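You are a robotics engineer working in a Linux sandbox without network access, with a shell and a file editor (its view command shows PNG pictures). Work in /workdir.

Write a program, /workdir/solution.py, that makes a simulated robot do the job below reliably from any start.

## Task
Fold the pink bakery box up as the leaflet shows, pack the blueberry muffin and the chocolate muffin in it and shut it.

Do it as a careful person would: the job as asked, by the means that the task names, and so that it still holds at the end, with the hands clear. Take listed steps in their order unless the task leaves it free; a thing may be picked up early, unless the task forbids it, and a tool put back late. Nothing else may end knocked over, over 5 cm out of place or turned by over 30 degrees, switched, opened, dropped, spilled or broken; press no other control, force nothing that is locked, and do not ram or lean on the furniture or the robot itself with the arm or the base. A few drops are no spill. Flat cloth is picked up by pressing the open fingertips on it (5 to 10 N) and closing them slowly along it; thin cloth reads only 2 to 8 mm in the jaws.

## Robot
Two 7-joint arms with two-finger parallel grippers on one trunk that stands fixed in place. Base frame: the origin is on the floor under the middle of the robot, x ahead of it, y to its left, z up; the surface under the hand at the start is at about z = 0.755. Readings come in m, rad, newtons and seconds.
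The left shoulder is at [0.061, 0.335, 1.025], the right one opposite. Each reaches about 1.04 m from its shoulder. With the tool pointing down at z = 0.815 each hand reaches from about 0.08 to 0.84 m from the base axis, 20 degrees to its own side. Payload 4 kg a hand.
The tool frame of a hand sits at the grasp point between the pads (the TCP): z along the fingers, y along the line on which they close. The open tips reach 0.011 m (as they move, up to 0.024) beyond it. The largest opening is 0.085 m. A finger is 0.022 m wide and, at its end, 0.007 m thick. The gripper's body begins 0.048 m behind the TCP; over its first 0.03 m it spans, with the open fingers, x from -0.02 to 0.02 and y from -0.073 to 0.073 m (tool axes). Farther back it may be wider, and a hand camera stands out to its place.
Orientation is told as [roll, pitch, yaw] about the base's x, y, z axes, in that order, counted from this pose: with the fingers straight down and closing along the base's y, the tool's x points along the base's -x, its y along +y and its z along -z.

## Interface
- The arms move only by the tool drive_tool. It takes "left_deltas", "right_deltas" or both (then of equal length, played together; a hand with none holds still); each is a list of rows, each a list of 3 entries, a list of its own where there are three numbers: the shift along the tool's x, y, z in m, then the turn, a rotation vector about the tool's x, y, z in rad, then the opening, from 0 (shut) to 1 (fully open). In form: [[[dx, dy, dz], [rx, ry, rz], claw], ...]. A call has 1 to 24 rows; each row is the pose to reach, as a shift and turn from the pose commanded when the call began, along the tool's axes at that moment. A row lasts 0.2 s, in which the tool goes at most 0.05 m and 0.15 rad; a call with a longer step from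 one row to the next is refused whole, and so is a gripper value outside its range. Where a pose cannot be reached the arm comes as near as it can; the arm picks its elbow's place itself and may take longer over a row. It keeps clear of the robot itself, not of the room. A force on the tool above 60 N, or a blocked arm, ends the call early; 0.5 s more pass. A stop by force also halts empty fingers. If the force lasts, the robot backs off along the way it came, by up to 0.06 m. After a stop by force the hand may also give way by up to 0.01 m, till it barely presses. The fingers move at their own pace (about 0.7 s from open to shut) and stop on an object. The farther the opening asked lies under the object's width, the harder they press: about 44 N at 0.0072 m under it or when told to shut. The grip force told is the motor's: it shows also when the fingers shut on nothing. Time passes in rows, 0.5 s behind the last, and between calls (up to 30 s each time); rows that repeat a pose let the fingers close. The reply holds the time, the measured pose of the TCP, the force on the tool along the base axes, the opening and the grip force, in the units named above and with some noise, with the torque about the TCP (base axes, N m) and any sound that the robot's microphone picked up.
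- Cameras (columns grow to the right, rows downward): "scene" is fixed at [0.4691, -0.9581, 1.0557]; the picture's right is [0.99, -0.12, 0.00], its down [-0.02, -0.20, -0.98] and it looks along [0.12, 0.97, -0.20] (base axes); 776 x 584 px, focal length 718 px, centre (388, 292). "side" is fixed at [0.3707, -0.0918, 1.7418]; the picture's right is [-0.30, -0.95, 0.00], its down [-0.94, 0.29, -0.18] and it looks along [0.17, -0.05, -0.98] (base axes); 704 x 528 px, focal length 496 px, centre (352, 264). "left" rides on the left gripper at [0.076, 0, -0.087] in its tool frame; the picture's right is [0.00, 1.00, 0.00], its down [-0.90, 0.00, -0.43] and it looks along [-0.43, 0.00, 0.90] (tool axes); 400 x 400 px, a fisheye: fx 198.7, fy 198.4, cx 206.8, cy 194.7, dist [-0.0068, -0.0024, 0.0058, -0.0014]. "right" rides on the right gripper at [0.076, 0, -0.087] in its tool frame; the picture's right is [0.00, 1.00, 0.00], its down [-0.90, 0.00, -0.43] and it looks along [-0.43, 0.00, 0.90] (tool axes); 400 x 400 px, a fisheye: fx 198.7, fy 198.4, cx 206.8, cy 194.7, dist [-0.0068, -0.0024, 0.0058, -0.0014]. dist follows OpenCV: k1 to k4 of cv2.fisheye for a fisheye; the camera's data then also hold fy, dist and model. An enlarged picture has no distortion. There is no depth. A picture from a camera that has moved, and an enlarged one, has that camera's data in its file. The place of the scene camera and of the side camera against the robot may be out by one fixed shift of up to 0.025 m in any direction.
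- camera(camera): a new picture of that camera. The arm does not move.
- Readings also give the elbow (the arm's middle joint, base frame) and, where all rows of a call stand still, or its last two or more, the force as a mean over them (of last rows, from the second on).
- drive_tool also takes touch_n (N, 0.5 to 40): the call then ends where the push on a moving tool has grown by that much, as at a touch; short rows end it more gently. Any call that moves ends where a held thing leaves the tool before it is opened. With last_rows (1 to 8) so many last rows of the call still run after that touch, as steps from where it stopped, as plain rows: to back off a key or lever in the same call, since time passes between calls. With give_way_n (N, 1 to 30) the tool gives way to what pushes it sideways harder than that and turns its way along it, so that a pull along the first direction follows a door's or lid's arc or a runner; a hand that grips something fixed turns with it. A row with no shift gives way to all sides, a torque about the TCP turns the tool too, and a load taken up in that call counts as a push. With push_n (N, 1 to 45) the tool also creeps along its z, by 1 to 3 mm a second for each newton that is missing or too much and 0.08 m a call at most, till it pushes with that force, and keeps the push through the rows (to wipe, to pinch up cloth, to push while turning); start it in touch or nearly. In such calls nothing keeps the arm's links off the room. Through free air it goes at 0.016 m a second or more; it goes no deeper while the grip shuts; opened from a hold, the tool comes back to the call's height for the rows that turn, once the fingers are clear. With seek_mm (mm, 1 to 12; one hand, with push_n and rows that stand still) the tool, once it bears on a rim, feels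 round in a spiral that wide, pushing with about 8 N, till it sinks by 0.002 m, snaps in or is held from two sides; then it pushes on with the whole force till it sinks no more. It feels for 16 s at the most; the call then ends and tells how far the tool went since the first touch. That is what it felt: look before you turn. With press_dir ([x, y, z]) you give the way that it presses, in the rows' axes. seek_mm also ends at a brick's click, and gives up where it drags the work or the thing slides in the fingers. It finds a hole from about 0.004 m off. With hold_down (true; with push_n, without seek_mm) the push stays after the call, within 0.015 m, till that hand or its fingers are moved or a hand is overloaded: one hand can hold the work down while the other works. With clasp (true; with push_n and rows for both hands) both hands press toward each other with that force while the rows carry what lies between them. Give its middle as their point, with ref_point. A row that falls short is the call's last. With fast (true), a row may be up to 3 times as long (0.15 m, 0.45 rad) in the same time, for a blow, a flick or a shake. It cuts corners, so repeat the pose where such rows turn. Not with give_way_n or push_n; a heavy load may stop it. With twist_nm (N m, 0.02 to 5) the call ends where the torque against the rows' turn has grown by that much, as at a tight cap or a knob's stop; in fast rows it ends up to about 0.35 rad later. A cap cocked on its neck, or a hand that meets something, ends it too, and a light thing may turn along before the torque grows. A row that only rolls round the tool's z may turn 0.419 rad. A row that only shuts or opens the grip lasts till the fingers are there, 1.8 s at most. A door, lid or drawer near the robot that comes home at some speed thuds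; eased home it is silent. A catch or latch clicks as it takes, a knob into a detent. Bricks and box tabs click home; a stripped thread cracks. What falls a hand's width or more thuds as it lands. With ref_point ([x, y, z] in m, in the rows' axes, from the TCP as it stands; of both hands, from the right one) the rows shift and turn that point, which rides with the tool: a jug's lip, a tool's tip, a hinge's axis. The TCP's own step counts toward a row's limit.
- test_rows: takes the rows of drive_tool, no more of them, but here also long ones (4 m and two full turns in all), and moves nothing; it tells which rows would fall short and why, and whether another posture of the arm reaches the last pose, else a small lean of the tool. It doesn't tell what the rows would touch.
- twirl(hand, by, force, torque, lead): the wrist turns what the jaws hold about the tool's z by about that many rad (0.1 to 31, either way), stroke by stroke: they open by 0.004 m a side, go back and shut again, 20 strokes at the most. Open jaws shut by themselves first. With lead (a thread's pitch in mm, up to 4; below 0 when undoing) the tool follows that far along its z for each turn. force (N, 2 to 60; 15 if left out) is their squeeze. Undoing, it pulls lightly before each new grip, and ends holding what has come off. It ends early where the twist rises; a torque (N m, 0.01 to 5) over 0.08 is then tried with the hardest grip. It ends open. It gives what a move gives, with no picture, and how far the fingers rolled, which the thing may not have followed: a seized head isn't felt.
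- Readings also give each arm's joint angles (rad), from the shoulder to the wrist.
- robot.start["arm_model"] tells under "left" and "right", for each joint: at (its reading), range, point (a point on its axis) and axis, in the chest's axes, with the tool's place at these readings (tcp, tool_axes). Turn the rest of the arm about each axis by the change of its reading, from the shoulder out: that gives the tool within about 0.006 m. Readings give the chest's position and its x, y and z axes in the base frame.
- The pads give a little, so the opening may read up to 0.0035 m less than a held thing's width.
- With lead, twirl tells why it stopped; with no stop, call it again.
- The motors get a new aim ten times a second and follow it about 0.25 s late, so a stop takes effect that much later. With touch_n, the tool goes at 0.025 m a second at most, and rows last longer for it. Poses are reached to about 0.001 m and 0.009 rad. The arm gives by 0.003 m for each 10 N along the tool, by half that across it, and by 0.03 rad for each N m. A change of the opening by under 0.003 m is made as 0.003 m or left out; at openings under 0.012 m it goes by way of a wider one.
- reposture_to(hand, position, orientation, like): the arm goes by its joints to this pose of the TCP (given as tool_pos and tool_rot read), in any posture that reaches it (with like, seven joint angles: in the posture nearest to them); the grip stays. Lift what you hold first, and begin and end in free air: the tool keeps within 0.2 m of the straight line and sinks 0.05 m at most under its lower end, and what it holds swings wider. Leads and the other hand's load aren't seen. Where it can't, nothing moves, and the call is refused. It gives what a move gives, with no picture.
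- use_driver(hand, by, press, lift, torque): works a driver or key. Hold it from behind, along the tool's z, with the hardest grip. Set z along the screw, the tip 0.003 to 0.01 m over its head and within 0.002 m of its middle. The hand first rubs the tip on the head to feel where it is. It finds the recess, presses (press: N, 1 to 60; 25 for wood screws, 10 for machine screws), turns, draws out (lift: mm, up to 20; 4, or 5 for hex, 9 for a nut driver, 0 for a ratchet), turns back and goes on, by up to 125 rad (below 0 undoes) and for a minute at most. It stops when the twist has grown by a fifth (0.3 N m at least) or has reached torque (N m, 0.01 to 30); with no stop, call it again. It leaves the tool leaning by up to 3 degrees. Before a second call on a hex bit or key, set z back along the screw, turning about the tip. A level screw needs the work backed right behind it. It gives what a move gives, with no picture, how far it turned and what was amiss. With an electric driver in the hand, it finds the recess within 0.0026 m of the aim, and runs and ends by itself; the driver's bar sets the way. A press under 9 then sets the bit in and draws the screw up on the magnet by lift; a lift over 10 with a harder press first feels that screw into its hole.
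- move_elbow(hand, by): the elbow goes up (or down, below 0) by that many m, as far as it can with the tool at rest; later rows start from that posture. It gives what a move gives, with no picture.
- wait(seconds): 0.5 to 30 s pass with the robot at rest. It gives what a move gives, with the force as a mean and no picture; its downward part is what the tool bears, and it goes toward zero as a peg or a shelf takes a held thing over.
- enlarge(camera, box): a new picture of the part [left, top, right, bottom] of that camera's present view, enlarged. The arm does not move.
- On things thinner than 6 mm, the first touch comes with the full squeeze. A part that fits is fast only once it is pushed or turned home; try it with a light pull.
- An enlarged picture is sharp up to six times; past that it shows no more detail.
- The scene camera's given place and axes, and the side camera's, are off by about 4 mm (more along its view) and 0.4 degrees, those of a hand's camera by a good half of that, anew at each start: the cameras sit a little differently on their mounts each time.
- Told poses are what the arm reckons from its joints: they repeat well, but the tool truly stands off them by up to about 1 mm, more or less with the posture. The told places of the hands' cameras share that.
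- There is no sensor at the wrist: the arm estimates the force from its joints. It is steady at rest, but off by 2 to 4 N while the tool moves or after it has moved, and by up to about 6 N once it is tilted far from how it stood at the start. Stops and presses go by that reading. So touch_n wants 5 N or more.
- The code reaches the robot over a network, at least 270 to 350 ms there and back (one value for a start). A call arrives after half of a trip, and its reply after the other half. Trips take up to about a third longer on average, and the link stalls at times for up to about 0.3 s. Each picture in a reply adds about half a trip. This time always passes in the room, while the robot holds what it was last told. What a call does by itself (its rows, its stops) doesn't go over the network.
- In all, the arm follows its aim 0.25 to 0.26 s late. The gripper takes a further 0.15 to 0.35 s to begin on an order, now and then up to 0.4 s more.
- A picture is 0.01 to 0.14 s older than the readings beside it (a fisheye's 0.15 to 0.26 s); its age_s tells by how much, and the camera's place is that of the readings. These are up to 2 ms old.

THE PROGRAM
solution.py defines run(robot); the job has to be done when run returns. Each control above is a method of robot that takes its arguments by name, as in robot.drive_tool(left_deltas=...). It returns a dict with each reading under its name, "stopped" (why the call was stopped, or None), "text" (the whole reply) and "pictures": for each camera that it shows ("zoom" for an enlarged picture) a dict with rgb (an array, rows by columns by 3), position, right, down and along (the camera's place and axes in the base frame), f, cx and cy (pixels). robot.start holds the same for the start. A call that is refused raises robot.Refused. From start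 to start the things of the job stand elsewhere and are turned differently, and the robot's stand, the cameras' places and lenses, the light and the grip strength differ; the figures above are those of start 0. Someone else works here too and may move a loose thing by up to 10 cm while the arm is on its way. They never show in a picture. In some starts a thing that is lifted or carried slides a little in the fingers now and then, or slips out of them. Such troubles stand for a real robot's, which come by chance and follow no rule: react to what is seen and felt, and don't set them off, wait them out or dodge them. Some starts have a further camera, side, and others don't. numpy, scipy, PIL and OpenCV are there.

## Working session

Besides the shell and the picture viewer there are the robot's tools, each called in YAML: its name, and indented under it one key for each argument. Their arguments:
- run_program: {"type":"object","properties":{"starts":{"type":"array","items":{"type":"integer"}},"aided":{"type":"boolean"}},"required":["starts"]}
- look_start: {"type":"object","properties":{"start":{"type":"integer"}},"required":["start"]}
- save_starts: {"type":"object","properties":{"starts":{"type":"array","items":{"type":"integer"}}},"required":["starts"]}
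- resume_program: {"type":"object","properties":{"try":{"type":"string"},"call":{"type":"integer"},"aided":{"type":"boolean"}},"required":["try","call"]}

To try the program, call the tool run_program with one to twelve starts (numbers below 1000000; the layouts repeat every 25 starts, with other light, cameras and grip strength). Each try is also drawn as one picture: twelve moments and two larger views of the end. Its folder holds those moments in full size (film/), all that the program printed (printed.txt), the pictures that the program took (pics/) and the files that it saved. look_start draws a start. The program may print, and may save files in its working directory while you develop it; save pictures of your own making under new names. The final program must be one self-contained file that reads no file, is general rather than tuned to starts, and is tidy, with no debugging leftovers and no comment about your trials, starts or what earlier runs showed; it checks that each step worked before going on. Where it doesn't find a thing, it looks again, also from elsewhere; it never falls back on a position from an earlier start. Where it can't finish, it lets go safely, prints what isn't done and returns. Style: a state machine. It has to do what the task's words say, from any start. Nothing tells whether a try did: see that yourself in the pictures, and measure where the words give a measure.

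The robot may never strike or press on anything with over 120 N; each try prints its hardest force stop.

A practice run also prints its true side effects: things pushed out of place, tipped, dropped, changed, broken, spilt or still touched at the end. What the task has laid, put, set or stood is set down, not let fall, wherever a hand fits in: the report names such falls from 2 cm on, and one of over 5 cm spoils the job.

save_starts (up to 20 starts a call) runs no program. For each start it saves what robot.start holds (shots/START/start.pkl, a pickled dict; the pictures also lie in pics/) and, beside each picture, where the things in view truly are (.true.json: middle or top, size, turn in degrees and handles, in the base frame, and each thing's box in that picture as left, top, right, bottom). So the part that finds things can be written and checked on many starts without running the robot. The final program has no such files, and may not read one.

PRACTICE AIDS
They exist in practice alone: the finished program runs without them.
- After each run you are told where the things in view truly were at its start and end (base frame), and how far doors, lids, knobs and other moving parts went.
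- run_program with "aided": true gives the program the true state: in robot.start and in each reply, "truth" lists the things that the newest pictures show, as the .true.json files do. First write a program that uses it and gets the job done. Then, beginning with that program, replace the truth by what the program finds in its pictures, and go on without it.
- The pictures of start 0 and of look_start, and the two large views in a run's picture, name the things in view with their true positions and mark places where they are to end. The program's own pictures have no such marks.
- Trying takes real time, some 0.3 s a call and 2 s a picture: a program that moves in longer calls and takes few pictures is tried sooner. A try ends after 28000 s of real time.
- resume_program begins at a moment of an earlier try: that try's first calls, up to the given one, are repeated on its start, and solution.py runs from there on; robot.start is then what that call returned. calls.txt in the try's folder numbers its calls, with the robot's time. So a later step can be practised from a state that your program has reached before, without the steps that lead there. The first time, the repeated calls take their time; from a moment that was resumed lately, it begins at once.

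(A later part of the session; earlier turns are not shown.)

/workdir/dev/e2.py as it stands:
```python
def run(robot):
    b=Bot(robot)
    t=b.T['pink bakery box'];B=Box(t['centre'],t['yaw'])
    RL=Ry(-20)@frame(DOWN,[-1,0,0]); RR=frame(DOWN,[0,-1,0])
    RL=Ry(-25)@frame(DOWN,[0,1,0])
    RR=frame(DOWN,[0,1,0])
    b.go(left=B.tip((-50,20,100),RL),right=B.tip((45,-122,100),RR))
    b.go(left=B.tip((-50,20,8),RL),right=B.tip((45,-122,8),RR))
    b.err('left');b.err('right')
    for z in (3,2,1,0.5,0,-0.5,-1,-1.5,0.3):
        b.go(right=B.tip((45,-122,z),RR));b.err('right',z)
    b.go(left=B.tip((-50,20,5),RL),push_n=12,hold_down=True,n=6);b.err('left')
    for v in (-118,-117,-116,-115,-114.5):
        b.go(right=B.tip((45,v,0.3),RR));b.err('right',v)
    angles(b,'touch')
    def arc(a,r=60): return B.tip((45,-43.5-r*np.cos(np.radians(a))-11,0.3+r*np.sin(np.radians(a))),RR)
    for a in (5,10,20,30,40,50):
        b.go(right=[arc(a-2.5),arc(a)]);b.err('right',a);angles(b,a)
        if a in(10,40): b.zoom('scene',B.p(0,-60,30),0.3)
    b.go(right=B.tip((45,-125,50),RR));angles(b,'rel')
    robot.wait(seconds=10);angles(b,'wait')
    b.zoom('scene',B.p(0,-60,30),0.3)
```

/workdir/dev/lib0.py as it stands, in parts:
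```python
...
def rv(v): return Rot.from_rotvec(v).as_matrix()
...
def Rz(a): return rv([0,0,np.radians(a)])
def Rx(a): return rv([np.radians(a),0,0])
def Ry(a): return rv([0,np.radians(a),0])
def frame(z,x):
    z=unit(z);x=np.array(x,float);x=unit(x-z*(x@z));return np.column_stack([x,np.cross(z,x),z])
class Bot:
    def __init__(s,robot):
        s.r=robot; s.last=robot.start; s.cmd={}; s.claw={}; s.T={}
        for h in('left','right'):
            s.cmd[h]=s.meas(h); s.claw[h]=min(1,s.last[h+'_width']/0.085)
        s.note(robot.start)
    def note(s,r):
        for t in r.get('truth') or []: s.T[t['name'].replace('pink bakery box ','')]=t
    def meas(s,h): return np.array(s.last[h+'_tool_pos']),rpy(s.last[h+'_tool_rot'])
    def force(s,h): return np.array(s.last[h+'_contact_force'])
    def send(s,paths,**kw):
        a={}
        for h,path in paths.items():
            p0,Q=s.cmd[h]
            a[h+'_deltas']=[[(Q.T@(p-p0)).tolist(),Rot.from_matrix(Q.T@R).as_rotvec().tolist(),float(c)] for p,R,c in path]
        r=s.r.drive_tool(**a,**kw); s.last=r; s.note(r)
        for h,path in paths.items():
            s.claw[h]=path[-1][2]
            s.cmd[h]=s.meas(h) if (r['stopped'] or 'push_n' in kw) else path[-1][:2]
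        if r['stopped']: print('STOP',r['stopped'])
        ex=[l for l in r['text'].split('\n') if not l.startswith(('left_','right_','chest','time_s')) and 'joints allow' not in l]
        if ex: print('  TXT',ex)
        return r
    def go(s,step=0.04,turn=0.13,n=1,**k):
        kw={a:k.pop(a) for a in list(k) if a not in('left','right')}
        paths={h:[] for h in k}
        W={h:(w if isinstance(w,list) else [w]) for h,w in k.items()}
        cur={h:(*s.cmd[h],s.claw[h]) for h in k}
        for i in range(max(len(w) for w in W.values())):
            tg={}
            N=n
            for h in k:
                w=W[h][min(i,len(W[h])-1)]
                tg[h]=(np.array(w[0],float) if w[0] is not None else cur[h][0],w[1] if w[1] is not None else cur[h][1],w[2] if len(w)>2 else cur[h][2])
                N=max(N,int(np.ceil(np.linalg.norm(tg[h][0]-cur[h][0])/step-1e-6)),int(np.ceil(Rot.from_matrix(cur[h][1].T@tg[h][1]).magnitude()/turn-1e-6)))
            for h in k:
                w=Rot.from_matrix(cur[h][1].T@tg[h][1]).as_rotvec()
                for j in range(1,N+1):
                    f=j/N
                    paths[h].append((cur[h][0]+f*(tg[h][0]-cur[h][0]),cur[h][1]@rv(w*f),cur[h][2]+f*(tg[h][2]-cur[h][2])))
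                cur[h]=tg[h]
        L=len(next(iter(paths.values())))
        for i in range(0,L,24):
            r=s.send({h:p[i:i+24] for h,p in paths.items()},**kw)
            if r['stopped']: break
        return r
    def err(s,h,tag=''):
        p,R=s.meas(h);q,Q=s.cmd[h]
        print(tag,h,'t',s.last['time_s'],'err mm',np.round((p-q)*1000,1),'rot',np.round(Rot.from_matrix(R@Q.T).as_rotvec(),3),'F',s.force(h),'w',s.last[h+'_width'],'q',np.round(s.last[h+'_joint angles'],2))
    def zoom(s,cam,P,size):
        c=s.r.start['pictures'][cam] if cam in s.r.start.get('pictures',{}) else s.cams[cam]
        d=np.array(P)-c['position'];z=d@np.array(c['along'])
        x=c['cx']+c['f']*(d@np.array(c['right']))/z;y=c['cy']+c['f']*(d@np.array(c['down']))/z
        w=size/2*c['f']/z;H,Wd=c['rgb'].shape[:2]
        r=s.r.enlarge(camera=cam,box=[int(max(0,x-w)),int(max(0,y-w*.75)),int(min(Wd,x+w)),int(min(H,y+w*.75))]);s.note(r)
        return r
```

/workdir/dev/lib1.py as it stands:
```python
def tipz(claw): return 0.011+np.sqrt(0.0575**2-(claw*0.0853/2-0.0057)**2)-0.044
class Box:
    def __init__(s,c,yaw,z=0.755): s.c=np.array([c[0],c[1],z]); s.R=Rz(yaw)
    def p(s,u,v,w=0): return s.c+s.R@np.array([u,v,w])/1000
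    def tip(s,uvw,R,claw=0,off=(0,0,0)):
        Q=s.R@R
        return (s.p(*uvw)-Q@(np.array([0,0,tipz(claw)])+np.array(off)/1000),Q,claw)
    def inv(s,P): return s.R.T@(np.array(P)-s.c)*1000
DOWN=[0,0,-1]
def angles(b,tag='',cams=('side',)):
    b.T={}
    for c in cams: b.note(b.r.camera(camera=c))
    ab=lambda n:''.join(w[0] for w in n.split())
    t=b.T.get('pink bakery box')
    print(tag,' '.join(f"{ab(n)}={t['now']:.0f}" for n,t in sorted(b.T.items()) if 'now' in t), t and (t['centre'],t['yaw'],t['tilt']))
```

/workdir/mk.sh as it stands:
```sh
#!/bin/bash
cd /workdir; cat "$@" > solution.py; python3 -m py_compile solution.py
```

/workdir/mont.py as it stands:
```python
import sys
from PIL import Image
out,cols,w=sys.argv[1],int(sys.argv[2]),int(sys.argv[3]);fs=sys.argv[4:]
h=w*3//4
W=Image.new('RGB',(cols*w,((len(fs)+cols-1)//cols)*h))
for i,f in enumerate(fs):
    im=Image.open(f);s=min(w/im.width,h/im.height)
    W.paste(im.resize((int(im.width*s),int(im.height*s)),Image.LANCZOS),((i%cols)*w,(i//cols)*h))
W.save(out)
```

```bash
cd /workdir; python3 - <<'E'
s=open('dev/lib0.py').read()
s=s.replace("class Bot:","""RD=np.diag([1.,-1,-1])
def split(R):
    z=R[:,2];ax=np.cross([0,0,-1.],z);n=np.linalg.norm(ax)
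    t=ax/n*np.arctan2(n,-z[2]) if n>1e-9 else np.zeros(3)
    x=(rv(-t)@R)[:,0]
    return t,(np.degrees(np.arctan2(x[1],x[0]))+145)%360-145
def blend(A,B,f):
    ta,a=split(A);tb,b=split(B)
    return rv(ta+f*(tb-ta))@Rz(a+f*(b-a))@RD
def span(A,B):
    M=[blend(A,B,f) for f in np.linspace(0,1,9)]
    return 8*max(Rot.from_matrix(P.T@Q).magnitude() for P,Q in zip(M,M[1:]))
class Bot:""")
s=s.replace("Rot.from_matrix(cur[h][1].T@tg[h][1]).magnitude()/turn","span(cur[h][1],tg[h][1])/turn")
s=s.replace("cur[h][1]@rv(w*f)","blend(cur[h][1],tg[h][1],f)")
s=s.replace("""        for i in range(0,L,24):
            r=s.send({h:p[i:i+24] for h,p in paths.items()},**kw)""","""        for i in range(0,L,20):
            r=s.send({h:p[i:i+20] for h,p in paths.items()},**kw)""")
s=s.replace("        if ex: print('  TXT',ex)\n","        if ex: print('  TXT',ex)\n        if 'out of reach' in r['text'] and s.strict: raise RuntimeError('reach')\n")
s=s.replace("class Bot:\n","class Bot:\n    strict=True\n")
open('dev/lib0.py','w').write(s)
E
./mk.sh dev/lib0.py dev/lib1.py dev/e2.py
```

```text
(no output)
```

run_program:
  starts: [22]
  aided: true

```text
start 22: the program crashed; ended at 3 s after 1 calls; force stops 0; side effects: none; picture: runs/006_start22/film.png
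truly, at the start (base frame, m): pink bakery box middle [0.506, -0.135, 0.756], turned -91.0 degrees; blueberry muffin middle [0.478, 0.162, 0.787], turned 84.0 degrees; pink bakery box inside top [0.51, -0.135, 0.757], turned -91.0 degrees; chocolate muffin middle [0.577, 0.152, 0.787], turned 124.0 degrees; muffin board middle [0.528, 0.157, 0.761], turned -96.0 degrees; pink bakery box right outer wall middle [0.505, -0.242, 0.756], turned to -0.0 degrees (shut 90.0, open 0.0); pink bakery box right wall top middle [0.504, -0.275, 0.756], turned to -0.0 degrees (shut 90.0, open 0.0); pink bakery box right front ear middle [0.432, -0.226, 0.756], turned to -0.0 degrees (shut 90.0, open 0.0); pink bakery box right inner wall middle [0.504, -0.308, 0.756], turned to -0.0 degrees (shut 90.0, open 0.0); pink bakery box right back ear middle [0.577, -0.228, 0.756], turned to 0.0 degrees (shut 90.0, open 0.0); pink bakery box front wall middle [0.432, -0.134, 0.756], turned to 0.0 degrees (shut 90.0, open 0.0); pink bakery box left inner wall middle [0.508, 0.038, 0.756], turned to -0.0 degrees (shut 90.0, open 0.0); pink bakery box back wall middle [0.58, -0.136, 0.756], turned to -0.0 degrees (shut 90.0, open 0.0); pink bakery box right lid wing middle [0.653, -0.227, 0.756], turned to 0.0 degrees (shut 90.0, open 0.0); pink bakery box left wall top middle [0.507, 0.005, 0.756], turned to -0.0 degrees (shut 90.0, open 0.0); pink bakery box lid middle [0.654, -0.137, 0.756], turned to -0.0 degrees (shut 90.0, open 0.0)
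truly, at the end (base frame, m): pink bakery box middle [0.506, -0.135, 0.756], turned -91.0 degrees; blueberry muffin middle [0.478, 0.162, 0.787], turned 84.0 degrees; pink bakery box inside top [0.51, -0.135, 0.757], turned -91.0 degrees; chocolate muffin middle [0.577, 0.152, 0.787], turned 124.0 degrees; pink bakery box left inner wall middle [0.508, 0.038, 0.756], turned to -0.0 degrees (shut 90.0, open 0.0); muffin board middle [0.528, 0.157, 0.761], turned -96.0 degrees; pink bakery box right front ear middle [0.432, -0.226, 0.756], turned to -0.0 degrees (shut 90.0, open 0.0); pink bakery box left wall top middle [0.507, 0.005, 0.756], turned to -0.0 degrees (shut 90.0, open 0.0); pink bakery box right outer wall middle [0.505, -0.242, 0.756], turned to -0.0 degrees (shut 90.0, open 0.0); pink bakery box front wall middle [0.432, -0.134, 0.756], turned to 0.0 degrees (shut 90.0, open 0.0); pink bakery box left outer wall middle [0.507, -0.028, 0.756], turned to -0.0 degrees (shut 90.0, open 0.0); pink bakery box right wall top middle [0.504, -0.275, 0.756], turned to -0.0 degrees (shut 90.0, open 0.0); pink bakery box right inner wall middle [0.504, -0.308, 0.756], turned to -0.0 degrees (shut 90.0, open 0.0); pink bakery box left back ear middle [0.579, -0.044, 0.756], turned to 0.0 degrees (shut 90.0, open 0.0); pink bakery box left front ear middle [0.434, -0.042, 0.756], turned to -0.0 degrees (shut 90.0, open 0.0); pink bakery box right back ear middle [0.577, -0.228, 0.756], turned to 0.0 degrees (shut 90.0, open 0.0)
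truly, parts that move: pink bakery box right outer wall turns from 90 (shut) to 0 (open) degrees: -0 at the start, -0 to -0 on the way, -0 at the end; pink bakery box right wall top turns from 90 (shut) to 0 (open) degrees: -0 at the start, -0 to -0 on the way, -0 at the end; pink bakery box right front ear turns from 90 (shut) to 0 (open) degrees: -0 at the start, -0 to -0 on the way, -0 at the end; pink bakery box right inner wall turns from 90 (shut) to 0 (open) degrees: -0 at the start, -0 to -0 on the way, -0 at the end; pink bakery box right back ear turns from 90 (shut) to 0 (open) degrees: 0 at the start, 0 to 0 on the way, 0 at the end; pink bakery box front wall turns from 90 (shut) to 0 (open) degrees: 0 at the start, 0 to 0 on the way, 0 at the end; pink bakery box left inner wall turns from 90 (shut) to 0 (open) degrees: -0 at the start, -0 to -0 on the way, -0 at the end; pink bakery box back wall turns from 90 (shut) to 0 (open) degrees: -0 at the start, -0 to -0 on the way, -0 at the end
  TXT ['left hand out of reach, approached as far as the arm can: row 11 (row 11: joint 6, 7 at its end (1 is at the shoulder); short by 0.003 m and 0.035 rad)']
Traceback (most recent call last):
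  File "solution.py", line 104, in run
    b.go(left=B.tip((-50,20,100),RL),right=B.tip((45,-122,100),RR))
    ~~~~^^^^^^^^^^^^^^^^^^^^^^^^^^^^^^^^^^^^^^^^^^^^^^^^^^^^^^^^^^^
  File "solution.py", line 70, in go
    r=s.send({h:p[i:i+20] for h,p in paths.items()},**kw)
  File "solution.py", line 48, in send
    if 'out of reach' in r['text'] and s.strict: raise RuntimeError('reach')
                                                 ^^^^^^^^^^^^^^^^^^^^^^^^^^^
RuntimeError: reach
```

```bash
cd /workdir; cat $(ls -d runs/* | tail -1)/printed.txt | cut -c1-200 | head -24
```

```text
  TXT ['left hand out of reach, approached as far as the arm can: row 11 (row 11: joint 6, 7 at its end (1 is at the shoulder); short by 0.003 m and 0.035 rad)']
Traceback (most recent call last):
  File "solution.py", line 104, in run
    b.go(left=B.tip((-50,20,100),RL),right=B.tip((45,-122,100),RR))
    ~~~~^^^^^^^^^^^^^^^^^^^^^^^^^^^^^^^^^^^^^^^^^^^^^^^^^^^^^^^^^^^
  File "solution.py", line 70, in go
    r=s.send({h:p[i:i+20] for h,p in paths.items()},**kw)
  File "solution.py", line 48, in send
    if 'out of reach' in r['text'] and s.strict: raise RuntimeError('reach')
                                                 ^^^^^^^^^^^^^^^^^^^^^^^^^^^
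RuntimeError: reach
```

```bash
cd /workdir; python3 - <<'E'
s=open('dev/lib0.py').read()
s=s.replace("def split(R):","def split(R,h):").replace("return t,(np.degrees(np.arctan2(x[1],x[0]))+145)%360-145","lo=145 if h=='right' else 215\n    return t,(np.degrees(np.arctan2(x[1],x[0]))+lo)%360-lo")
s=s.replace("def blend(A,B,f):","def blend(A,B,f,h):").replace("split(A);tb,b=split(B)","split(A,h);tb,b=split(B,h)")
s=s.replace("def span(A,B):","def span(A,B,h):").replace("blend(A,B,f) for","blend(A,B,f,h) for")
s=s.replace("span(cur[h][1],tg[h][1])","span(cur[h][1],tg[h][1],h)").replace("blend(cur[h][1],tg[h][1],f)","blend(cur[h][1],tg[h][1],f,h)")
open('dev/lib0.py','w').write(s)
E
./mk.sh dev/lib0.py dev/lib1.py dev/e2.py
```

```text
(no output)
```

run_program:
  starts: [22]
  aided: true

```text
start 22: the program ran to its end; ended at 49 s after 38 calls; force stops 0; side effects: muffin box is still touched; picture: runs/007_start22/film.png
truly, at the start (base frame, m): pink bakery box middle [0.506, -0.135, 0.756], turned -91.0 degrees; blueberry muffin middle [0.478, 0.162, 0.787], turned 84.0 degrees; pink bakery box inside top [0.51, -0.135, 0.757], turned -91.0 degrees; chocolate muffin middle [0.577, 0.152, 0.787], turned 124.0 degrees; muffin board middle [0.528, 0.157, 0.761], turned -96.0 degrees; pink bakery box right outer wall middle [0.505, -0.242, 0.756], turned to -0.0 degrees (shut 90.0, open 0.0); pink bakery box right wall top middle [0.504, -0.275, 0.756], turned to -0.0 degrees (shut 90.0, open 0.0); pink bakery box right front ear middle [0.432, -0.226, 0.756], turned to -0.0 degrees (shut 90.0, open 0.0); pink bakery box right inner wall middle [0.504, -0.308, 0.756], turned to -0.0 degrees (shut 90.0, open 0.0); pink bakery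 box right back ear middle [0.577, -0.228, 0.756], turned to 0.0 degrees (shut 90.0, open 0.0); pink bakery box front wall middle [0.432, -0.134, 0.756], turned to 0.0 degrees (shut 90.0, open 0.0); pink bakery box left inner wall middle [0.508, 0.038, 0.756], turned to -0.0 degrees (shut 90.0, open 0.0); pink bakery box back wall middle [0.58, -0.136, 0.756], turned to -0.0 degrees (shut 90.0, open 0.0); pink bakery box right lid wing middle [0.653, -0.227, 0.756], turned to 0.0 degrees (shut 90.0, open 0.0); pink bakery box left wall top middle [0.507, 0.005, 0.756], turned to -0.0 degrees (shut 90.0, open 0.0); pink bakery box lid middle [0.654, -0.137, 0.756], turned to -0.0 degrees (shut 90.0, open 0.0)
truly, at the end (base frame, m): pink bakery box middle [0.507, -0.138, 0.756], turned -91.0 degrees; blueberry muffin middle [0.478, 0.162, 0.787], turned 84.0 degrees; pink bakery box inside top [0.511, -0.138, 0.757], turned -91.0 degrees; chocolate muffin middle [0.577, 0.152, 0.787], turned 124.0 degrees; pink bakery box left outer wall middle [0.508, -0.031, 0.756], turned to 0.0 degrees (shut 90.0, open 0.0); pink bakery box left back ear middle [0.581, -0.047, 0.756], turned to 0.0 degrees (shut 90.0, open 0.0); pink bakery box back wall middle [0.582, -0.139, 0.756], turned to 0.0 degrees (shut 90.0, open 0.0); pink bakery box left wall top middle [0.509, 0.002, 0.756], turned to -0.0 degrees (shut 90.0, open 0.0); pink bakery box front wall middle [0.433, -0.137, 0.756], turned to 0.0 degrees (shut 90.0, open 0.0); pink bakery box left front ear middle [0.436, -0.045, 0.756], turned to 0.0 degrees (shut 90.0, open 0.0); pink bakery box right front ear middle [0.434, -0.23, 0.756], turned to 0.0 degrees (shut 90.0, open 0.0); pink bakery box left inner wall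 middle [0.509, 0.035, 0.756], turned to -0.0 degrees (shut 90.0, open 0.0); pink bakery box left lid wing middle [0.656, -0.05, 0.756], turned to 0.0 degrees (shut 90.0, open 0.0); pink bakery box lid middle [0.655, -0.14, 0.756], turned to -0.0 degrees (shut 90.0, open 0.0); pink bakery box right back ear middle [0.579, -0.231, 0.756], turned to 0.0 degrees (shut 90.0, open 0.0); pink bakery box right outer wall middle [0.506, -0.245, 0.756], turned to 0.0 degrees (shut 90.0, open 0.0)
truly, parts that move: pink bakery box right outer wall turns from 90 (shut) to 0 (open) degrees: -0 at the start, -0 to -0 on the way, 0 at the end; pink bakery box right wall top turns from 90 (shut) to 0 (open) degrees: -0 at the start, -0 to -0 on the way, 0 at the end; pink bakery box right front ear turns from 90 (shut) to 0 (open) degrees: -0 at the start, -0 to -0 on the way, 0 at the end; pink bakery box right inner wall turns from 90 (shut) to 0 (open) degrees: -0 at the start, -0 to -0 on the way, -0 at the end; pink bakery box right back ear turns from 90 (shut) to 0 (open) degrees: 0 at the start, 0 to 0 on the way, 0 at the end; pink bakery box front wall turns from 90 (shut) to 0 (open) degrees: 0 at the start, 0 to 0 on the way, 0 at the end; pink bakery box left inner wall turns from 90 (shut) to 0 (open) degrees: -0 at the start, -0 to -0 on the way, -0 at the end; pink bakery box back wall turns from 90 (shut) to 0 (open) degrees: -0 at the start, -0 to -0 on the way, 0 at the end
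t t 20.1 err mm [-0.5 -0.3  0.3] rot [-0.004  0.003  0.002] F [-0.6  0.2 -1.2] w 0.0 q [ 0.32  0.59 -0.15  2.13  0.2   0.44 -0.64]
-117 right t 21.1 err mm [-0.6 -0.6  0.9] rot [-0.004  0.003  0.002] F [ 1.   0.5 -1.3] w 0.0 q [ 0.32  0.59 -0.15  2.13  0.2   0.44 -0.64]
-116 right t 22.2 err mm [-0.2 -0.1  0.6] rot [-0.004  0.003  0.002] F [-0.1 -0.4 -1.2] w 0.0 q [ 0.32  0.6  -0.15  2.12  0.2   0.44 -0.64]
-115 right t 23.2 err mm [0.2 0.2 0.7] rot [-0.004  0.003  0.002] F [ 2.  -0.1 -1.3] w 0.0 q [ 0.32  0.6  -0.15  2.12  0.2   0.44 -0.64]
-114.5 right t 24.2 err mm [-0.5  0.1  0.7] rot [-0.004  0.003  0.002] F [ 2.1 -0.1 -1.3] w 0.0 q [ 0.32  0.6  -0.15  2.12  0.2   0.44 -0.64]
touch bw=0 fw=0 lbe=0 lfe=0 liw=-0 llw=0 low=0 lwt=-0 l=-0 rfe=0 row=0 rwt=0 ([0.507, -0.138, 0.756], -91.0, 0)
5 right t 25.9 err mm [-0.4 -0.6  0.1] rot [-0.004  0.003 -0.   ] F [ 2.7 -0.3 -1.3] w 0.0 q [ 0.31  0.58 -0.15  2.12  0.19  0.46 -0.63]
5 bw=0 fw=0 lbe=0 lfe=0 liw=-0 llw=0 low=0 lwt=-0 l=-0 rfe=0 row=0 rwt=0 ([0.507, -0.138, 0.756], -91.0, 0)
10 right t 27.8 err mm [-0.7 -0.6 -0. ] rot [-0.004  0.003 -0.   ] F [ 0.8 -2.2 -1.2] w 0.0 q [ 0.31  0.57 -0.16  2.11  0.19  0.48 -0.63]
10 bw=0 fw=0 lbe=0 lfe=0 liw=-0 llw=0 low=0 lwt=-0 l=-0 rfe=0 row=0 rwt=0 ([0.507, -0.138, 0.756], -91.0, 0)
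20 right t 29.9 err mm [-0.5  0.2  0.2] rot [-0.004  0.003  0.002] F [ 1.2 -0.6  0. ] w 0.0 q [ 0.3   0.55 -0.17  2.09  0.18  0.52 -0.62]
20 bw=0 fw=0 lbe=0 lfe=0 liw=-0 llw=0 low=0 lwt=-0 l=-0 rfe=0 row=0 rwt=0 ([0.507, -0.138, 0.756], -91.0, 0)
30 right t 31.7 err mm [-0.6 -0.4  0.8] rot [-0.002  0.003  0.002] F [ 1.2 -0.6  0.2] w 0.0 q [ 0.29  0.53 -0.18  2.07  0.17  0.55 -0.6 ]
30 bw=0 fw=0 lbe=0 lfe=0 liw=-0 llw=0 low=0 lwt=-0 l=-0 rfe=0 row=0 rwt=0 ([0.507, -0.138, 0.756], -91.0, 0)
40 right t 33.3 err mm [0.  0.  0.4] rot [-0.004  0.003  0.002] F [ 1.  -2.2 -0.2] w 0.0 q [ 0.28  0.52 -0.18  2.05  0.17  0.59 -0.59]
40 bw=0 fw=0 lbe=0 lfe=0 liw=-0 llw=0 low=0 lwt=-0 l=-0 rfe=0 row=0 rwt=0 ([0.507, -0.138, 0.756], -91.0, 0)
50 right t 35.5 err mm [ 0.  -0.3  0.5] rot [-0.002  0.003 -0.   ] F [ 1.  -1.2 -0.4] w 0.0 q [ 0.27  0.52 -0.19  2.02  0.16  0.62 -0.58]
50 bw=0 fw=0 lbe=0 lfe=0 liw=-0 llw=0 low=0 lwt=-0 l=-0 rfe=0 row=0 rwt=0 ([0.507, -0.138, 0.756], -91.0, 0)
rel bw=0 fw=0 lbe=0 lfe=0 liw=-0 llw=0 low=0 lwt=-0 l=-0 rbe=0 rfe=0 row=0 ([0.507, -0.138, 0.756], -91.0, 0)
wait bw=0 fw=0 lbe=0 lfe=0 liw=-0 llw=0 low=0 lwt=-0 l=-0 rbe=0 rfe=0 row=0 ([0.507, -0.138, 0.756], -91.0, 0)
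```

```bash
cd /workdir; cat $(ls -d runs/* | tail -1)/printed.txt | cut -c1-200 | head -18
```

```text
 left t 8.0 err mm [ 0.3 -0.9  0.6] rot [ 0.002 -0.002 -0.001] F [-1.5  0.1 -1.3] w 0.0 q [ 0.44  0.89 -0.15  1.48 -0.47  0.6  -0.14]
 right t 8.0 err mm [-0.2 -0.3  0.1] rot [-0.004  0.005  0.002] F [ 1.2 -0.9 -2.1] w 0.0 q [ 0.32  0.57 -0.16  2.13  0.19  0.46 -0.64]
3 right t 9.0 err mm [-0. -0. -0.] rot [-0.004  0.003  0.002] F [ 1.8  0.9 -1.8] w 0.0 q [ 0.33  0.58 -0.15  2.14  0.2   0.44 -0.65]
2 right t 10.0 err mm [-0.1 -0.1 -0. ] rot [-0.004  0.003  0.002] F [ 1.8  0.5 -2.6] w 0.0 q [ 0.33  0.59 -0.15  2.14  0.2   0.44 -0.65]
1 right t 11.0 err mm [-0.2 -0.3 -0.2] rot [-0.004  0.003  0.002] F [ 0.5  0.7 -1.7] w 0.0 q [ 0.33  0.59 -0.15  2.14  0.2   0.43 -0.65]
0.5 right t 12.0 err mm [-0.2 -0.2  0.5] rot [-0.004  0.003  0.002] F [ 0.6  0.6 -1.6] w 0.0 q [ 0.33  0.59 -0.15  2.14  0.2   0.43 -0.65]
0 right t 13.0 err mm [-0.3 -0.2 -0.2] rot [-0.004  0.003  0.002] F [ 0.5 -0.1 -1.8] w 0.0 q [ 0.33  0.59 -0.14  2.14  0.2   0.43 -0.65]
-0.5 right t 14.0 err mm [-0.1 -0.1  0.5] rot [-0.004  0.003  0.002] F [ 0.6  0.1 -1.8] w 0.0 q [ 0.33  0.59 -0.14  2.14  0.2   0.43 -0.65]
-1 right t 15.0 err mm [-0.  -0.   0.3] rot [-0.004  0.003  0.002] F [1.6 0.  0.3] w 0.0 q [ 0.33  0.59 -0.14  2.14  0.2   0.43 -0.65]
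-1.5 right t 16.0 err mm [-0.1 -0.   0.8] rot [-0.002  0.003  0.002] F [ 1.7 -0.1  0.4] w 0.0 q [ 0.33  0.59 -0.14  2.14  0.2   0.43 -0.65]
0.3 right t 17.0 err mm [-0.2 -0.  -0. ] rot [-0.004  0.003  0.002] F [ 0.8  0.2 -0.2] w 0.0 q [ 0.33  0.59 -0.15  2.14  0.2   0.43 -0.65]
 left t 19.1 err mm [0. 0. 0.] rot [0. 0. 0.] F [-2.3  5.1 12.3] w 0.0 q [ 0.44  0.91 -0.16  1.48 -0.47  0.59 -0.14]
-118 right t 20.1 err mm [-0.5 -0.3  0.3] rot [-0.004  0.003  0.002] F [-0.6  0.2 -1.2] w 0.0 q [ 0.32  0.59 -0.15  2.13  0.2   0.44 -0.64]
-117 right t 21.1 err mm [-0.6 -0.6  0.9] rot [-0.004  0.003  0.002] F [ 1.   0.5 -1.3] w 0.0 q [ 0.32  0.59 -0.15  2.13  0.2   0.44 -0.64]
-116 right t 22.2 err mm [-0.2 -0.1  0.6] rot [-0.004  0.003  0.002] F [-0.1 -0.4 -1.2] w 0.0 q [ 0.32  0.6  -0.15  2.12  0.2   0.44 -0.64]
-115 right t 23.2 err mm [0.2 0.2 0.7] rot [-0.004  0.003  0.002] F [ 2.  -0.1 -1.3] w 0.0 q [ 0.32  0.6  -0.15  2.12  0.2   0.44 -0.64]
-114.5 right t 24.2 err mm [-0.5  0.1  0.7] rot [-0.004  0.003  0.002] F [ 2.1 -0.1 -1.3] w 0.0 q [ 0.32  0.6  -0.15  2.12  0.2   0.44 -0.64]
touch bw=0 fw=0 lbe=0 lfe=0 liw=-0 llw=0 low=0 lwt=-0 l=-0 rfe=0 row=0 rwt=0 ([0.507, -0.138, 0.756], -91.0, 0)
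```

```bash
cd /workdir; sed -i 's/return 0.011+np.sqrt/return 0.0104+np.sqrt/' dev/lib1.py; cat > dev/e2.py <<'E'
def run(robot):
    b=Bot(robot)
    t=b.T['pink bakery box'];B=Box(t['centre'],t['yaw'])
    RL=Ry(-20)@frame(DOWN,[0,1,0])
    RR=frame(DOWN,[0,1,0])
    b.go(left=B.tip((-45,10,100),RL),right=B.tip((45,-122,100),RR))
    b.go(left=B.tip((-45,10,10),RL),right=B.tip((45,-122,8),RR))
    for z in (4,2,0,-1):
        b.go(left=B.tip((-45,10,z),RL),n=2);b.err('left',z)
    for r in (60,59,58,56.5):
        b.go(right=[B.tip((45,-122,8),RR),B.tip((45,-122,-0.7),RR)],n=2);b.err('right','down')
        def arc(a): return B.tip((45,-43.5-r*np.cos(np.radians(a))-11,-0.7+r*np.sin(np.radians(a))),RR)
        b.go(right=arc(0),n=4);b.err('right',r)
        b.zoom('scene',B.p(45,-105,5),0.1)
        b.go(right=[arc(a) for a in (1,2,4,6,8,10,13,16,20)]);b.err('right',20);angles(b,20)
        if b.T['front wall']['now']>5: break
        b.go(right=B.tip((45,-125,30),RR))
    for a in (30,40,50):
        b.go(right=[arc(a-5),arc(a)]);b.err('right',a);angles(b,a)
        if a in(40,): b.zoom('scene',B.p(0,-60,30),0.3)
    b.go(right=B.tip((45,-125,50),RR));angles(b,'rel')
    robot.wait(seconds=10);angles(b,'wait')
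    b.zoom('scene',B.p(0,-60,30),0.3)
E
./mk.sh dev/lib0.py dev/lib1.py dev/e2.py
```

```text
(no output)
```

run_program:
  starts: [22]
  aided: true

```text
start 22: the program ran to its end; ended at 64 s after 43 calls; force stops 0; side effects: muffin box is still touched; picture: runs/008_start22/film.png
truly, at the start (base frame, m): pink bakery box middle [0.506, -0.135, 0.756], turned -91.0 degrees; blueberry muffin middle [0.478, 0.162, 0.787], turned 84.0 degrees; pink bakery box inside top [0.51, -0.135, 0.757], turned -91.0 degrees; chocolate muffin middle [0.577, 0.152, 0.787], turned 124.0 degrees; muffin board middle [0.528, 0.157, 0.761], turned -96.0 degrees; pink bakery box right outer wall middle [0.505, -0.242, 0.756], turned to -0.0 degrees (shut 90.0, open 0.0); pink bakery box right wall top middle [0.504, -0.275, 0.756], turned to -0.0 degrees (shut 90.0, open 0.0); pink bakery box right front ear middle [0.432, -0.226, 0.756], turned to -0.0 degrees (shut 90.0, open 0.0); pink bakery box right inner wall middle [0.504, -0.308, 0.756], turned to -0.0 degrees (shut 90.0, open 0.0); pink bakery box right back ear middle [0.577, -0.228, 0.756], turned to 0.0 degrees (shut 90.0, open 0.0); pink bakery box front wall middle [0.432, -0.134, 0.756], turned to 0.0 degrees (shut 90.0, open 0.0); pink bakery box left inner wall middle [0.508, 0.038, 0.756], turned to -0.0 degrees (shut 90.0, open 0.0); pink bakery box back wall middle [0.58, -0.136, 0.756], turned to -0.0 degrees (shut 90.0, open 0.0); pink bakery box right lid wing middle [0.653, -0.227, 0.756], turned to 0.0 degrees (shut 90.0, open 0.0); pink bakery box left wall top middle [0.507, 0.005, 0.756], turned to -0.0 degrees (shut 90.0, open 0.0); pink bakery box lid middle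 [0.654, -0.137, 0.756], turned to -0.0 degrees (shut 90.0, open 0.0)
truly, at the end (base frame, m): pink bakery box middle [0.509, -0.136, 0.756], turned -89.0 degrees; blueberry muffin middle [0.478, 0.162, 0.787], turned 84.0 degrees; pink bakery box inside top [0.513, -0.136, 0.757], turned -89.0 degrees; chocolate muffin middle [0.577, 0.152, 0.787], turned 124.0 degrees; pink bakery box left outer wall middle [0.507, -0.029, 0.756], turned to 0.0 degrees (shut 90.0, open 0.0); pink bakery box left back ear middle [0.579, -0.042, 0.756], turned to 0.0 degrees (shut 90.0, open 0.0); pink bakery box back wall middle [0.584, -0.134, 0.756], turned to 0.0 degrees (shut 90.0, open 0.0); pink bakery box left wall top middle [0.506, 0.005, 0.756], turned to -0.0 degrees (shut 90.0, open 0.0); pink bakery box left front ear middle [0.434, -0.045, 0.756], turned to 0.0 degrees (shut 90.0, open 0.0); pink bakery box front wall middle [0.435, -0.137, 0.756], turned to 0.7 degrees (shut 90.0, open 0.0); pink bakery box right front ear middle [0.439, -0.229, 0.756], turned to 0.0 degrees (shut 90.0, open 0.0); pink bakery box left inner wall middle [0.505, 0.037, 0.756], turned to -0.0 degrees (shut 90.0, open 0.0); pink bakery box left lid wing middle [0.655, -0.042, 0.756], turned to 0.0 degrees (shut 90.0, open 0.0); pink bakery box lid middle [0.657, -0.132, 0.756], turned to 0.0 degrees (shut 90.0, open 0.0); pink bakery box right back ear middle [0.584, -0.226, 0.756], turned to 0.0 degrees (shut 90.0, open 0.0); pink bakery box right outer wall middle [0.512, -0.243, 0.756], turned to 0.0 degrees (shut 90.0, open 0.0)
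truly, parts that move: pink bakery box right outer wall turns from 90 (shut) to 0 (open) degrees: -0 at the start, -0 to -0 on the way, 0 at the end; pink bakery box right wall top turns from 90 (shut) to 0 (open) degrees: -0 at the start, -0 to -0 on the way, 0 at the end; pink bakery box right front ear turns from 90 (shut) to 0 (open) degrees: -0 at the start, -0 to -0 on the way, 0 at the end; pink bakery box right inner wall turns from 90 (shut) to 0 (open) degrees: -0 at the start, -0 to -0 on the way, -0 at the end; pink bakery box right back ear turns from 90 (shut) to 0 (open) degrees: 0 at the start, 0 to 0 on the way, 0 at the end; pink bakery box front wall turns from 90 (shut) to 0 (open) degrees: 0 at the start, 0 to 1.1 on the way, 0.7 at the end; pink bakery box left inner wall turns from 90 (shut) to 0 (open) degrees: -0 at the start, -0 to -0 on the way, -0 at the end; pink bakery box back wall turns from 90 (shut) to 0 (open) degrees: -0 at the start, -0 to -0 on the way, 0 at the end
err mm [-0.6 -0.3  0.8] rot [0.    0.    0.002] F [ 1.5 -1.4  2.8] w 0.0 q [ 0.33  0.59 -0.14  2.14  0.19  0.42 -0.64]
59 right t 24.2 err mm [-1.4  0.2  0.8] rot [0.    0.    0.004] F [-1.8  0.5  3.7] w 0.0 q [ 0.32  0.6  -0.14  2.12  0.19  0.43 -0.63]
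20 right t 27.3 err mm [ 0.3 -0.7  0.9] rot [ 0.002 -0.002  0.002] F [-0.1 -0.2 -0.9] w 0.0 q [ 0.28  0.56 -0.18  2.1   0.2   0.5  -0.64]
20 bw=-0 fw=1 lbe=0 lfe=0 liw=-0 llw=0 low=0 lwt=-0 l=0 rfe=0 row=-0 rwt=0 ([0.507, -0.136, 0.756], -90.0, 0)
down right t 30.4 err mm [-0.3 -0.7  0.7] rot [-0.    -0.002  0.002] F [ 2.  -0.2  0.6] w 0.0 q [ 0.32  0.59 -0.16  2.14  0.22  0.42 -0.66]
58 right t 32.0 err mm [-1.3 -0.5  0.6] rot [ 0.001 -0.     0.004] F [-2.   0.3  4. ] w 0.0 q [ 0.3   0.6  -0.16  2.12  0.22  0.44 -0.65]
20 right t 35.1 err mm [-0.4  0.1  0.6] rot [ 0.001 -0.002  0.002] F [ 1.3 -2.1  0.2] w 0.0 q [ 0.29  0.56 -0.18  2.09  0.2   0.5  -0.63]
20 bw=-0 fw=1 lbe=0 lfe=0 liw=-0 llw=0 low=0 lwt=-0 l=0 rfe=0 row=0 rwt=0 ([0.508, -0.136, 0.756], -89.0, 0)
down right t 38.2 err mm [-0.8 -0.3  0.7] rot [0.    0.    0.003] F [ 1.4 -1.4  2.8] w 0.0 q [ 0.32  0.59 -0.15  2.14  0.21  0.42 -0.66]
56.5 right t 39.9 err mm [-0.9 -0.7  0.6] rot [0.    0.002 0.002] F [-1.5 -0.5  0. ] w 0.0 q [ 0.3   0.6  -0.16  2.11  0.21  0.44 -0.64]
20 right t 43.0 err mm [ 0.3 -0.1 -0. ] rot [ 0.002 -0.002  0.003] F [-0.2 -0.1 -1.6] w 0.0 q [ 0.29  0.56 -0.18  2.09  0.2   0.5  -0.62]
20 bw=-0 fw=1 lbe=0 lfe=0 liw=-0 llw=0 low=0 lwt=-0 l=0 rfe=0 row=0 rwt=0 ([0.509, -0.136, 0.756], -89.0, 0)
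30 right t 45.7 err mm [-0.4 -0.4  0.4] rot [0.    0.    0.002] F [2.5 0.1 0.2] w 0.0 q [ 0.28  0.55 -0.18  2.07  0.18  0.54 -0.61]
30 bw=-0 fw=1 lbe=0 lfe=0 liw=-0 llw=0 low=0 lwt=-0 l=0 rfe=0 row=0 rwt=0 ([0.509, -0.136, 0.756], -89.0, 0)
40 right t 47.4 err mm [-0.3 -0.   0.1] rot [ 0.002 -0.002  0.002] F [ 2.   0.7 -0.8] w 0.0 q [ 0.27  0.53 -0.19  2.05  0.18  0.57 -0.6 ]
40 bw=-0 fw=1 lbe=0 lfe=0 liw=-0 llw=0 low=0 lwt=-0 l=0 rfe=0 row=0 rwt=0 ([0.509, -0.136, 0.756], -89.0, 0)
50 right t 49.7 err mm [-0.   0.   0.8] rot [ 0.002 -0.002  0.002] F [2.2 0.2 0.6] w 0.0 q [ 0.26  0.53 -0.2   2.02  0.17  0.61 -0.58]
50 bw=-0 fw=1 lbe=0 lfe=0 liw=-0 llw=0 low=0 lwt=-0 l=0 rfe=0 row=0 rwt=0 ([0.509, -0.136, 0.756], -89.0, 0)
rel bw=-0 fw=1 lbe=0 lfe=0 liw=-0 llw=0 low=0 lwt=-0 l=0 rbe=0 rfe=0 row=0 ([0.509, -0.136, 0.756], -89.0, 0)
wait bw=0 fw=1 lbe=0 lfe=0 liw=-0 llw=0 low=0 lwt=-0 l=0 rbe=0 rfe=0 row=0 ([0.509, -0.136, 0.756], -89.0, 0)
```

```bash
cd /workdir; R=$(ls -d runs/* | tail -1); cat $R/printed.txt | cut -c1-130 | head -8; f=($R/pics/*zoom.png); python3 mont.py pics/m.png 2 600 ${f[0]} ${f[3]}
```

```text
4 left t 9.4 err mm [-0.  -0.5  0. ] rot [0.004 0.002 0.002] F [-0.2  0.  -0.8] w 0.0 q [ 0.54  0.89 -0.09  1.45 -0.37  0.65 -0.29
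2 left t 10.6 err mm [ 0.3 -0.6  1.7] rot [ 0.004 -0.     0.002] F [-0.4  0.9  1.9] w 0.0 q [ 0.54  0.89 -0.09  1.45 -0.37  0.65 -
0 left t 11.8 err mm [ 0.3 -0.6  3.5] rot [ 0.004 -0.     0.002] F [-0.8  1.3  3.5] w 0.0 q [ 0.54  0.89 -0.09  1.45 -0.37  0.65 -
-1 left t 13.0 err mm [ 0.3 -0.6  4.3] rot [ 0.002 -0.002  0.002] F [-0.2  1.   4.6] w 0.0 q [ 0.54  0.89 -0.09  1.45 -0.37  0.64 
down right t 14.6 err mm [-0.6 -0.4  0.7] rot [0.    0.    0.004] F [ 0.9 -0.8  0.6] w 0.0 q [ 0.33  0.59 -0.14  2.15  0.2   0.42 
60 right t 16.2 err mm [-1.2 -0.1  0.7] rot [ 0.001 -0.     0.004] F [-1.8 -0.3  2.8] w 0.0 q [ 0.32  0.6  -0.15  2.13  0.2   0.43
20 right t 19.3 err mm [-0.6 -0.1 -0.1] rot [ 0.001 -0.002  0.002] F [-0.3  0.2 -0.5] w 0.0 q [ 0.3   0.55 -0.16  2.1   0.18  0.5 
20 bw=-0 fw=1 lbe=0 lfe=0 liw=-0 llw=0 low=0 lwt=-0 l=0 rfe=0 row=0 rwt=0 ([0.506, -0.135, 0.756], -90.0, 0)
```

View /workdir/pics/m.png

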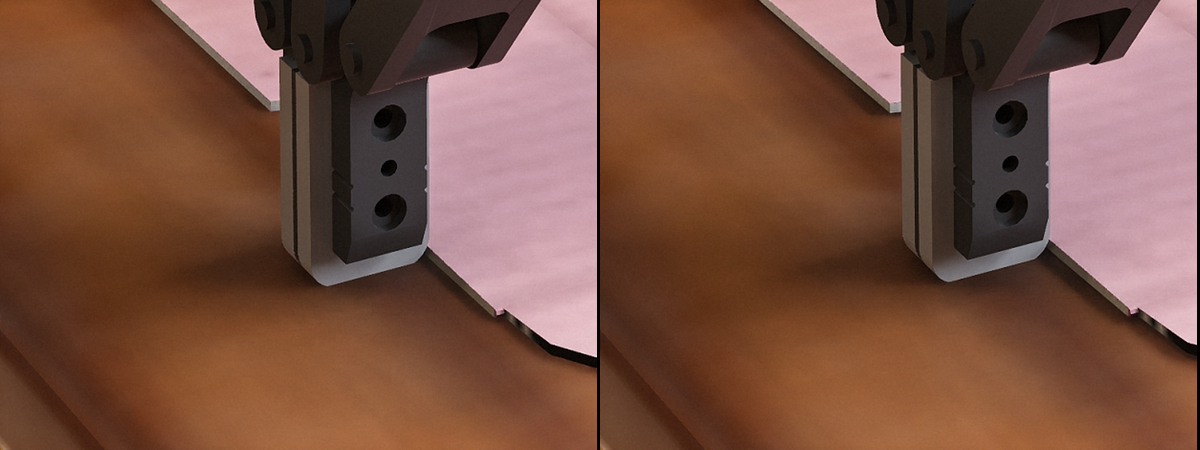

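```bash
cd /workdir; cat > dev/e2.py <<'E'
def run(robot):
    b=Bot(robot)
    t=b.T['pink bakery box'];B=Box(t['centre'],t['yaw'])
    RL=Rx(-10)@frame(DOWN,[-1,0,0])
    RL=Rx(-12)@frame(DOWN,[0,1,0])
    RR=frame(DOWN,[1,0,0])
    b.go(left=B.tip((25,25,100),RL),right=B.tip((30,-125,100),RR))
    b.go(left=B.tip((25,25,10),RL),right=B.tip((30,-125,8),RR))
    for z in (2,0,-2,-4,-6,-8):
        b.go(left=B.tip((25,25,z),RL),n=2);b.err('left',z)
    for r,tilt in ((60,0),(58.5,0),(57,0),(55,0)):
        b.go(right=[B.tip((30,-122,8),RR),B.tip((30,-122,-0.7),RR)],n=2);b.err('right','down')
        def arc(a): return B.tip((30,-43.5-r*np.cos(np.radians(a))-7,-0.7+r*np.sin(np.radians(a))),RR)
        b.go(right=arc(0),n=4);b.err('right',r)
        b.zoom('scene',B.p(30,-105,5),0.1)
        b.go(right=[arc(a) for a in (1,2,3)]);b.err('right',3)
        b.go(right=[arc(a) for a in (4,6,8,10,13,16,20)]);b.err('right',20);angles(b,20)
        if b.T['front wall']['now']>5: break
        b.go(right=B.tip((30,-125,30),RR))
    for a in (30,40,50):
        b.go(right=[arc(a-5),arc(a)]);b.err('right',a);angles(b,a)
        if a in(40,): b.zoom('scene',B.p(0,-60,30),0.3)
    b.go(right=B.tip((30,-125,50),RR));angles(b,'rel')
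    robot.wait(seconds=10);angles(b,'wait')
    b.zoom('scene',B.p(0,-60,30),0.3)
E
./mk.sh dev/lib0.py dev/lib1.py dev/e2.py
```

```text
(no output)
```

run_program:
  starts: [22]
  aided: true

```text
start 22: the program crashed; ended at 12 s after 2 calls; force stops 0; side effects: none; picture: runs/009_start22/film.png
truly, at the start (base frame, m): pink bakery box middle [0.506, -0.135, 0.756], turned -91.0 degrees; blueberry muffin middle [0.478, 0.162, 0.787], turned 84.0 degrees; pink bakery box inside top [0.51, -0.135, 0.757], turned -91.0 degrees; chocolate muffin middle [0.577, 0.152, 0.787], turned 124.0 degrees; muffin board middle [0.528, 0.157, 0.761], turned -96.0 degrees; pink bakery box right outer wall middle [0.505, -0.242, 0.756], turned to -0.0 degrees (shut 90.0, open 0.0); pink bakery box right wall top middle [0.504, -0.275, 0.756], turned to -0.0 degrees (shut 90.0, open 0.0); pink bakery box right front ear middle [0.432, -0.226, 0.756], turned to -0.0 degrees (shut 90.0, open 0.0); pink bakery box right inner wall middle [0.504, -0.308, 0.756], turned to -0.0 degrees (shut 90.0, open 0.0); pink bakery box right back ear middle [0.577, -0.228, 0.756], turned to 0.0 degrees (shut 90.0, open 0.0); pink bakery box front wall middle [0.432, -0.134, 0.756], turned to 0.0 degrees (shut 90.0, open 0.0); pink bakery box left inner wall middle [0.508, 0.038, 0.756], turned to -0.0 degrees (shut 90.0, open 0.0); pink bakery box back wall middle [0.58, -0.136, 0.756], turned to -0.0 degrees (shut 90.0, open 0.0); pink bakery box right lid wing middle [0.653, -0.227, 0.756], turned to 0.0 degrees (shut 90.0, open 0.0); pink bakery box left wall top middle [0.507, 0.005, 0.756], turned to -0.0 degrees (shut 90.0, open 0.0); pink bakery box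 lid middle [0.654, -0.137, 0.756], turned to -0.0 degrees (shut 90.0, open 0.0)
truly, at the end (base frame, m): pink bakery box middle [0.506, -0.135, 0.756], turned -91.0 degrees; blueberry muffin middle [0.478, 0.162, 0.787], turned 84.0 degrees; pink bakery box inside top [0.51, -0.135, 0.757], turned -91.0 degrees; chocolate muffin middle [0.577, 0.152, 0.787], turned 124.0 degrees; pink bakery box back wall middle [0.58, -0.136, 0.756], turned to -0.0 degrees (shut 90.0, open 0.0); pink bakery box front wall middle [0.432, -0.134, 0.756], turned to 0.0 degrees (shut 90.0, open 0.0); pink bakery box right front ear middle [0.432, -0.226, 0.756], turned to -0.0 degrees (shut 90.0, open 0.0); pink bakery box right back ear middle [0.577, -0.228, 0.756], turned to 0.0 degrees (shut 90.0, open 0.0); pink bakery box right outer wall middle [0.505, -0.242, 0.756], turned to -0.0 degrees (shut 90.0, open 0.0); pink bakery box left back ear middle [0.579, -0.044, 0.756], turned to 0.0 degrees (shut 90.0, open 0.0); pink bakery box lid middle [0.654, -0.137, 0.756], turned to -0.0 degrees (shut 90.0, open 0.0); pink bakery box left outer wall middle [0.507, -0.028, 0.756], turned to -0.0 degrees (shut 90.0, open 0.0); pink bakery box right wall top middle [0.504, -0.275, 0.756], turned to -0.0 degrees (shut 90.0, open 0.0); pink bakery box left front ear middle [0.434, -0.042, 0.756], turned to -0.0 degrees (shut 90.0, open 0.0); pink bakery box right lid wing middle [0.653, -0.227, 0.756], turned to 0.0 degrees (shut 90.0, open 0.0); pink bakery box left wall top middle [0.507, 0.005, 0.756], turned to -0.0 degrees (shut 90.0, open 0.0)
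truly, parts that move: pink bakery box right outer wall turns from 90 (shut) to 0 (open) degrees: -0 at the start, -0 to -0 on the way, -0 at the end; pink bakery box right wall top turns from 90 (shut) to 0 (open) degrees: -0 at the start, -0 to -0 on the way, -0 at the end; pink bakery box right front ear turns from 90 (shut) to 0 (open) degrees: -0 at the start, -0 to -0 on the way, -0 at the end; pink bakery box right inner wall turns from 90 (shut) to 0 (open) degrees: -0 at the start, -0 to -0 on the way, -0 at the end; pink bakery box right back ear turns from 90 (shut) to 0 (open) degrees: 0 at the start, 0 to 0 on the way, 0 at the end; pink bakery box front wall turns from 90 (shut) to 0 (open) degrees: 0 at the start, 0 to 0 on the way, 0 at the end; pink bakery box left inner wall turns from 90 (shut) to 0 (open) degrees: -0 at the start, -0 to -0 on the way, -0 at the end; pink bakery box back wall turns from 90 (shut) to 0 (open) degrees: -0 at the start, -0 to -0 on the way, -0 at the end
  TXT ['left hand out of reach, approached as far as the arm can: row 17 (row 17: joint 4 at its end (1 is at the shoulder); short by 0.012 m and 0.087 rad)']
Traceback (most recent call last):
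  File "solution.py", line 105, in run
    b.go(left=B.tip((25,25,100),RL),right=B.tip((30,-125,100),RR))
    ~~~~^^^^^^^^^^^^^^^^^^^^^^^^^^^^^^^^^^^^^^^^^^^^^^^^^^^^^^^^^^
  File "solution.py", line 71, in go
    r=s.send({h:p[i:i+20] for h,p in paths.items()},**kw)
  File "solution.py", line 49, in send
    if 'out of reach' in r['text'] and s.strict: raise RuntimeError('reach')
                                                 ^^^^^^^^^^^^^^^^^^^^^^^^^^^
RuntimeError: reach
```

```bash
cd /workdir; R=$(ls -d runs/* | tail -1); cat $R/printed.txt | cut -c1-100 | head -14
```

```text
  TXT ['left hand out of reach, approached as far as the arm can: row 17 (row 17: joint 4 at its end
Traceback (most recent call last):
  File "solution.py", line 105, in run
    b.go(left=B.tip((25,25,100),RL),right=B.tip((30,-125,100),RR))
    ~~~~^^^^^^^^^^^^^^^^^^^^^^^^^^^^^^^^^^^^^^^^^^^^^^^^^^^^^^^^^^
  File "solution.py", line 71, in go
    r=s.send({h:p[i:i+20] for h,p in paths.items()},**kw)
  File "solution.py", line 49, in send
    if 'out of reach' in r['text'] and s.strict: raise RuntimeError('reach')
                                                 ^^^^^^^^^^^^^^^^^^^^^^^^^^^
```

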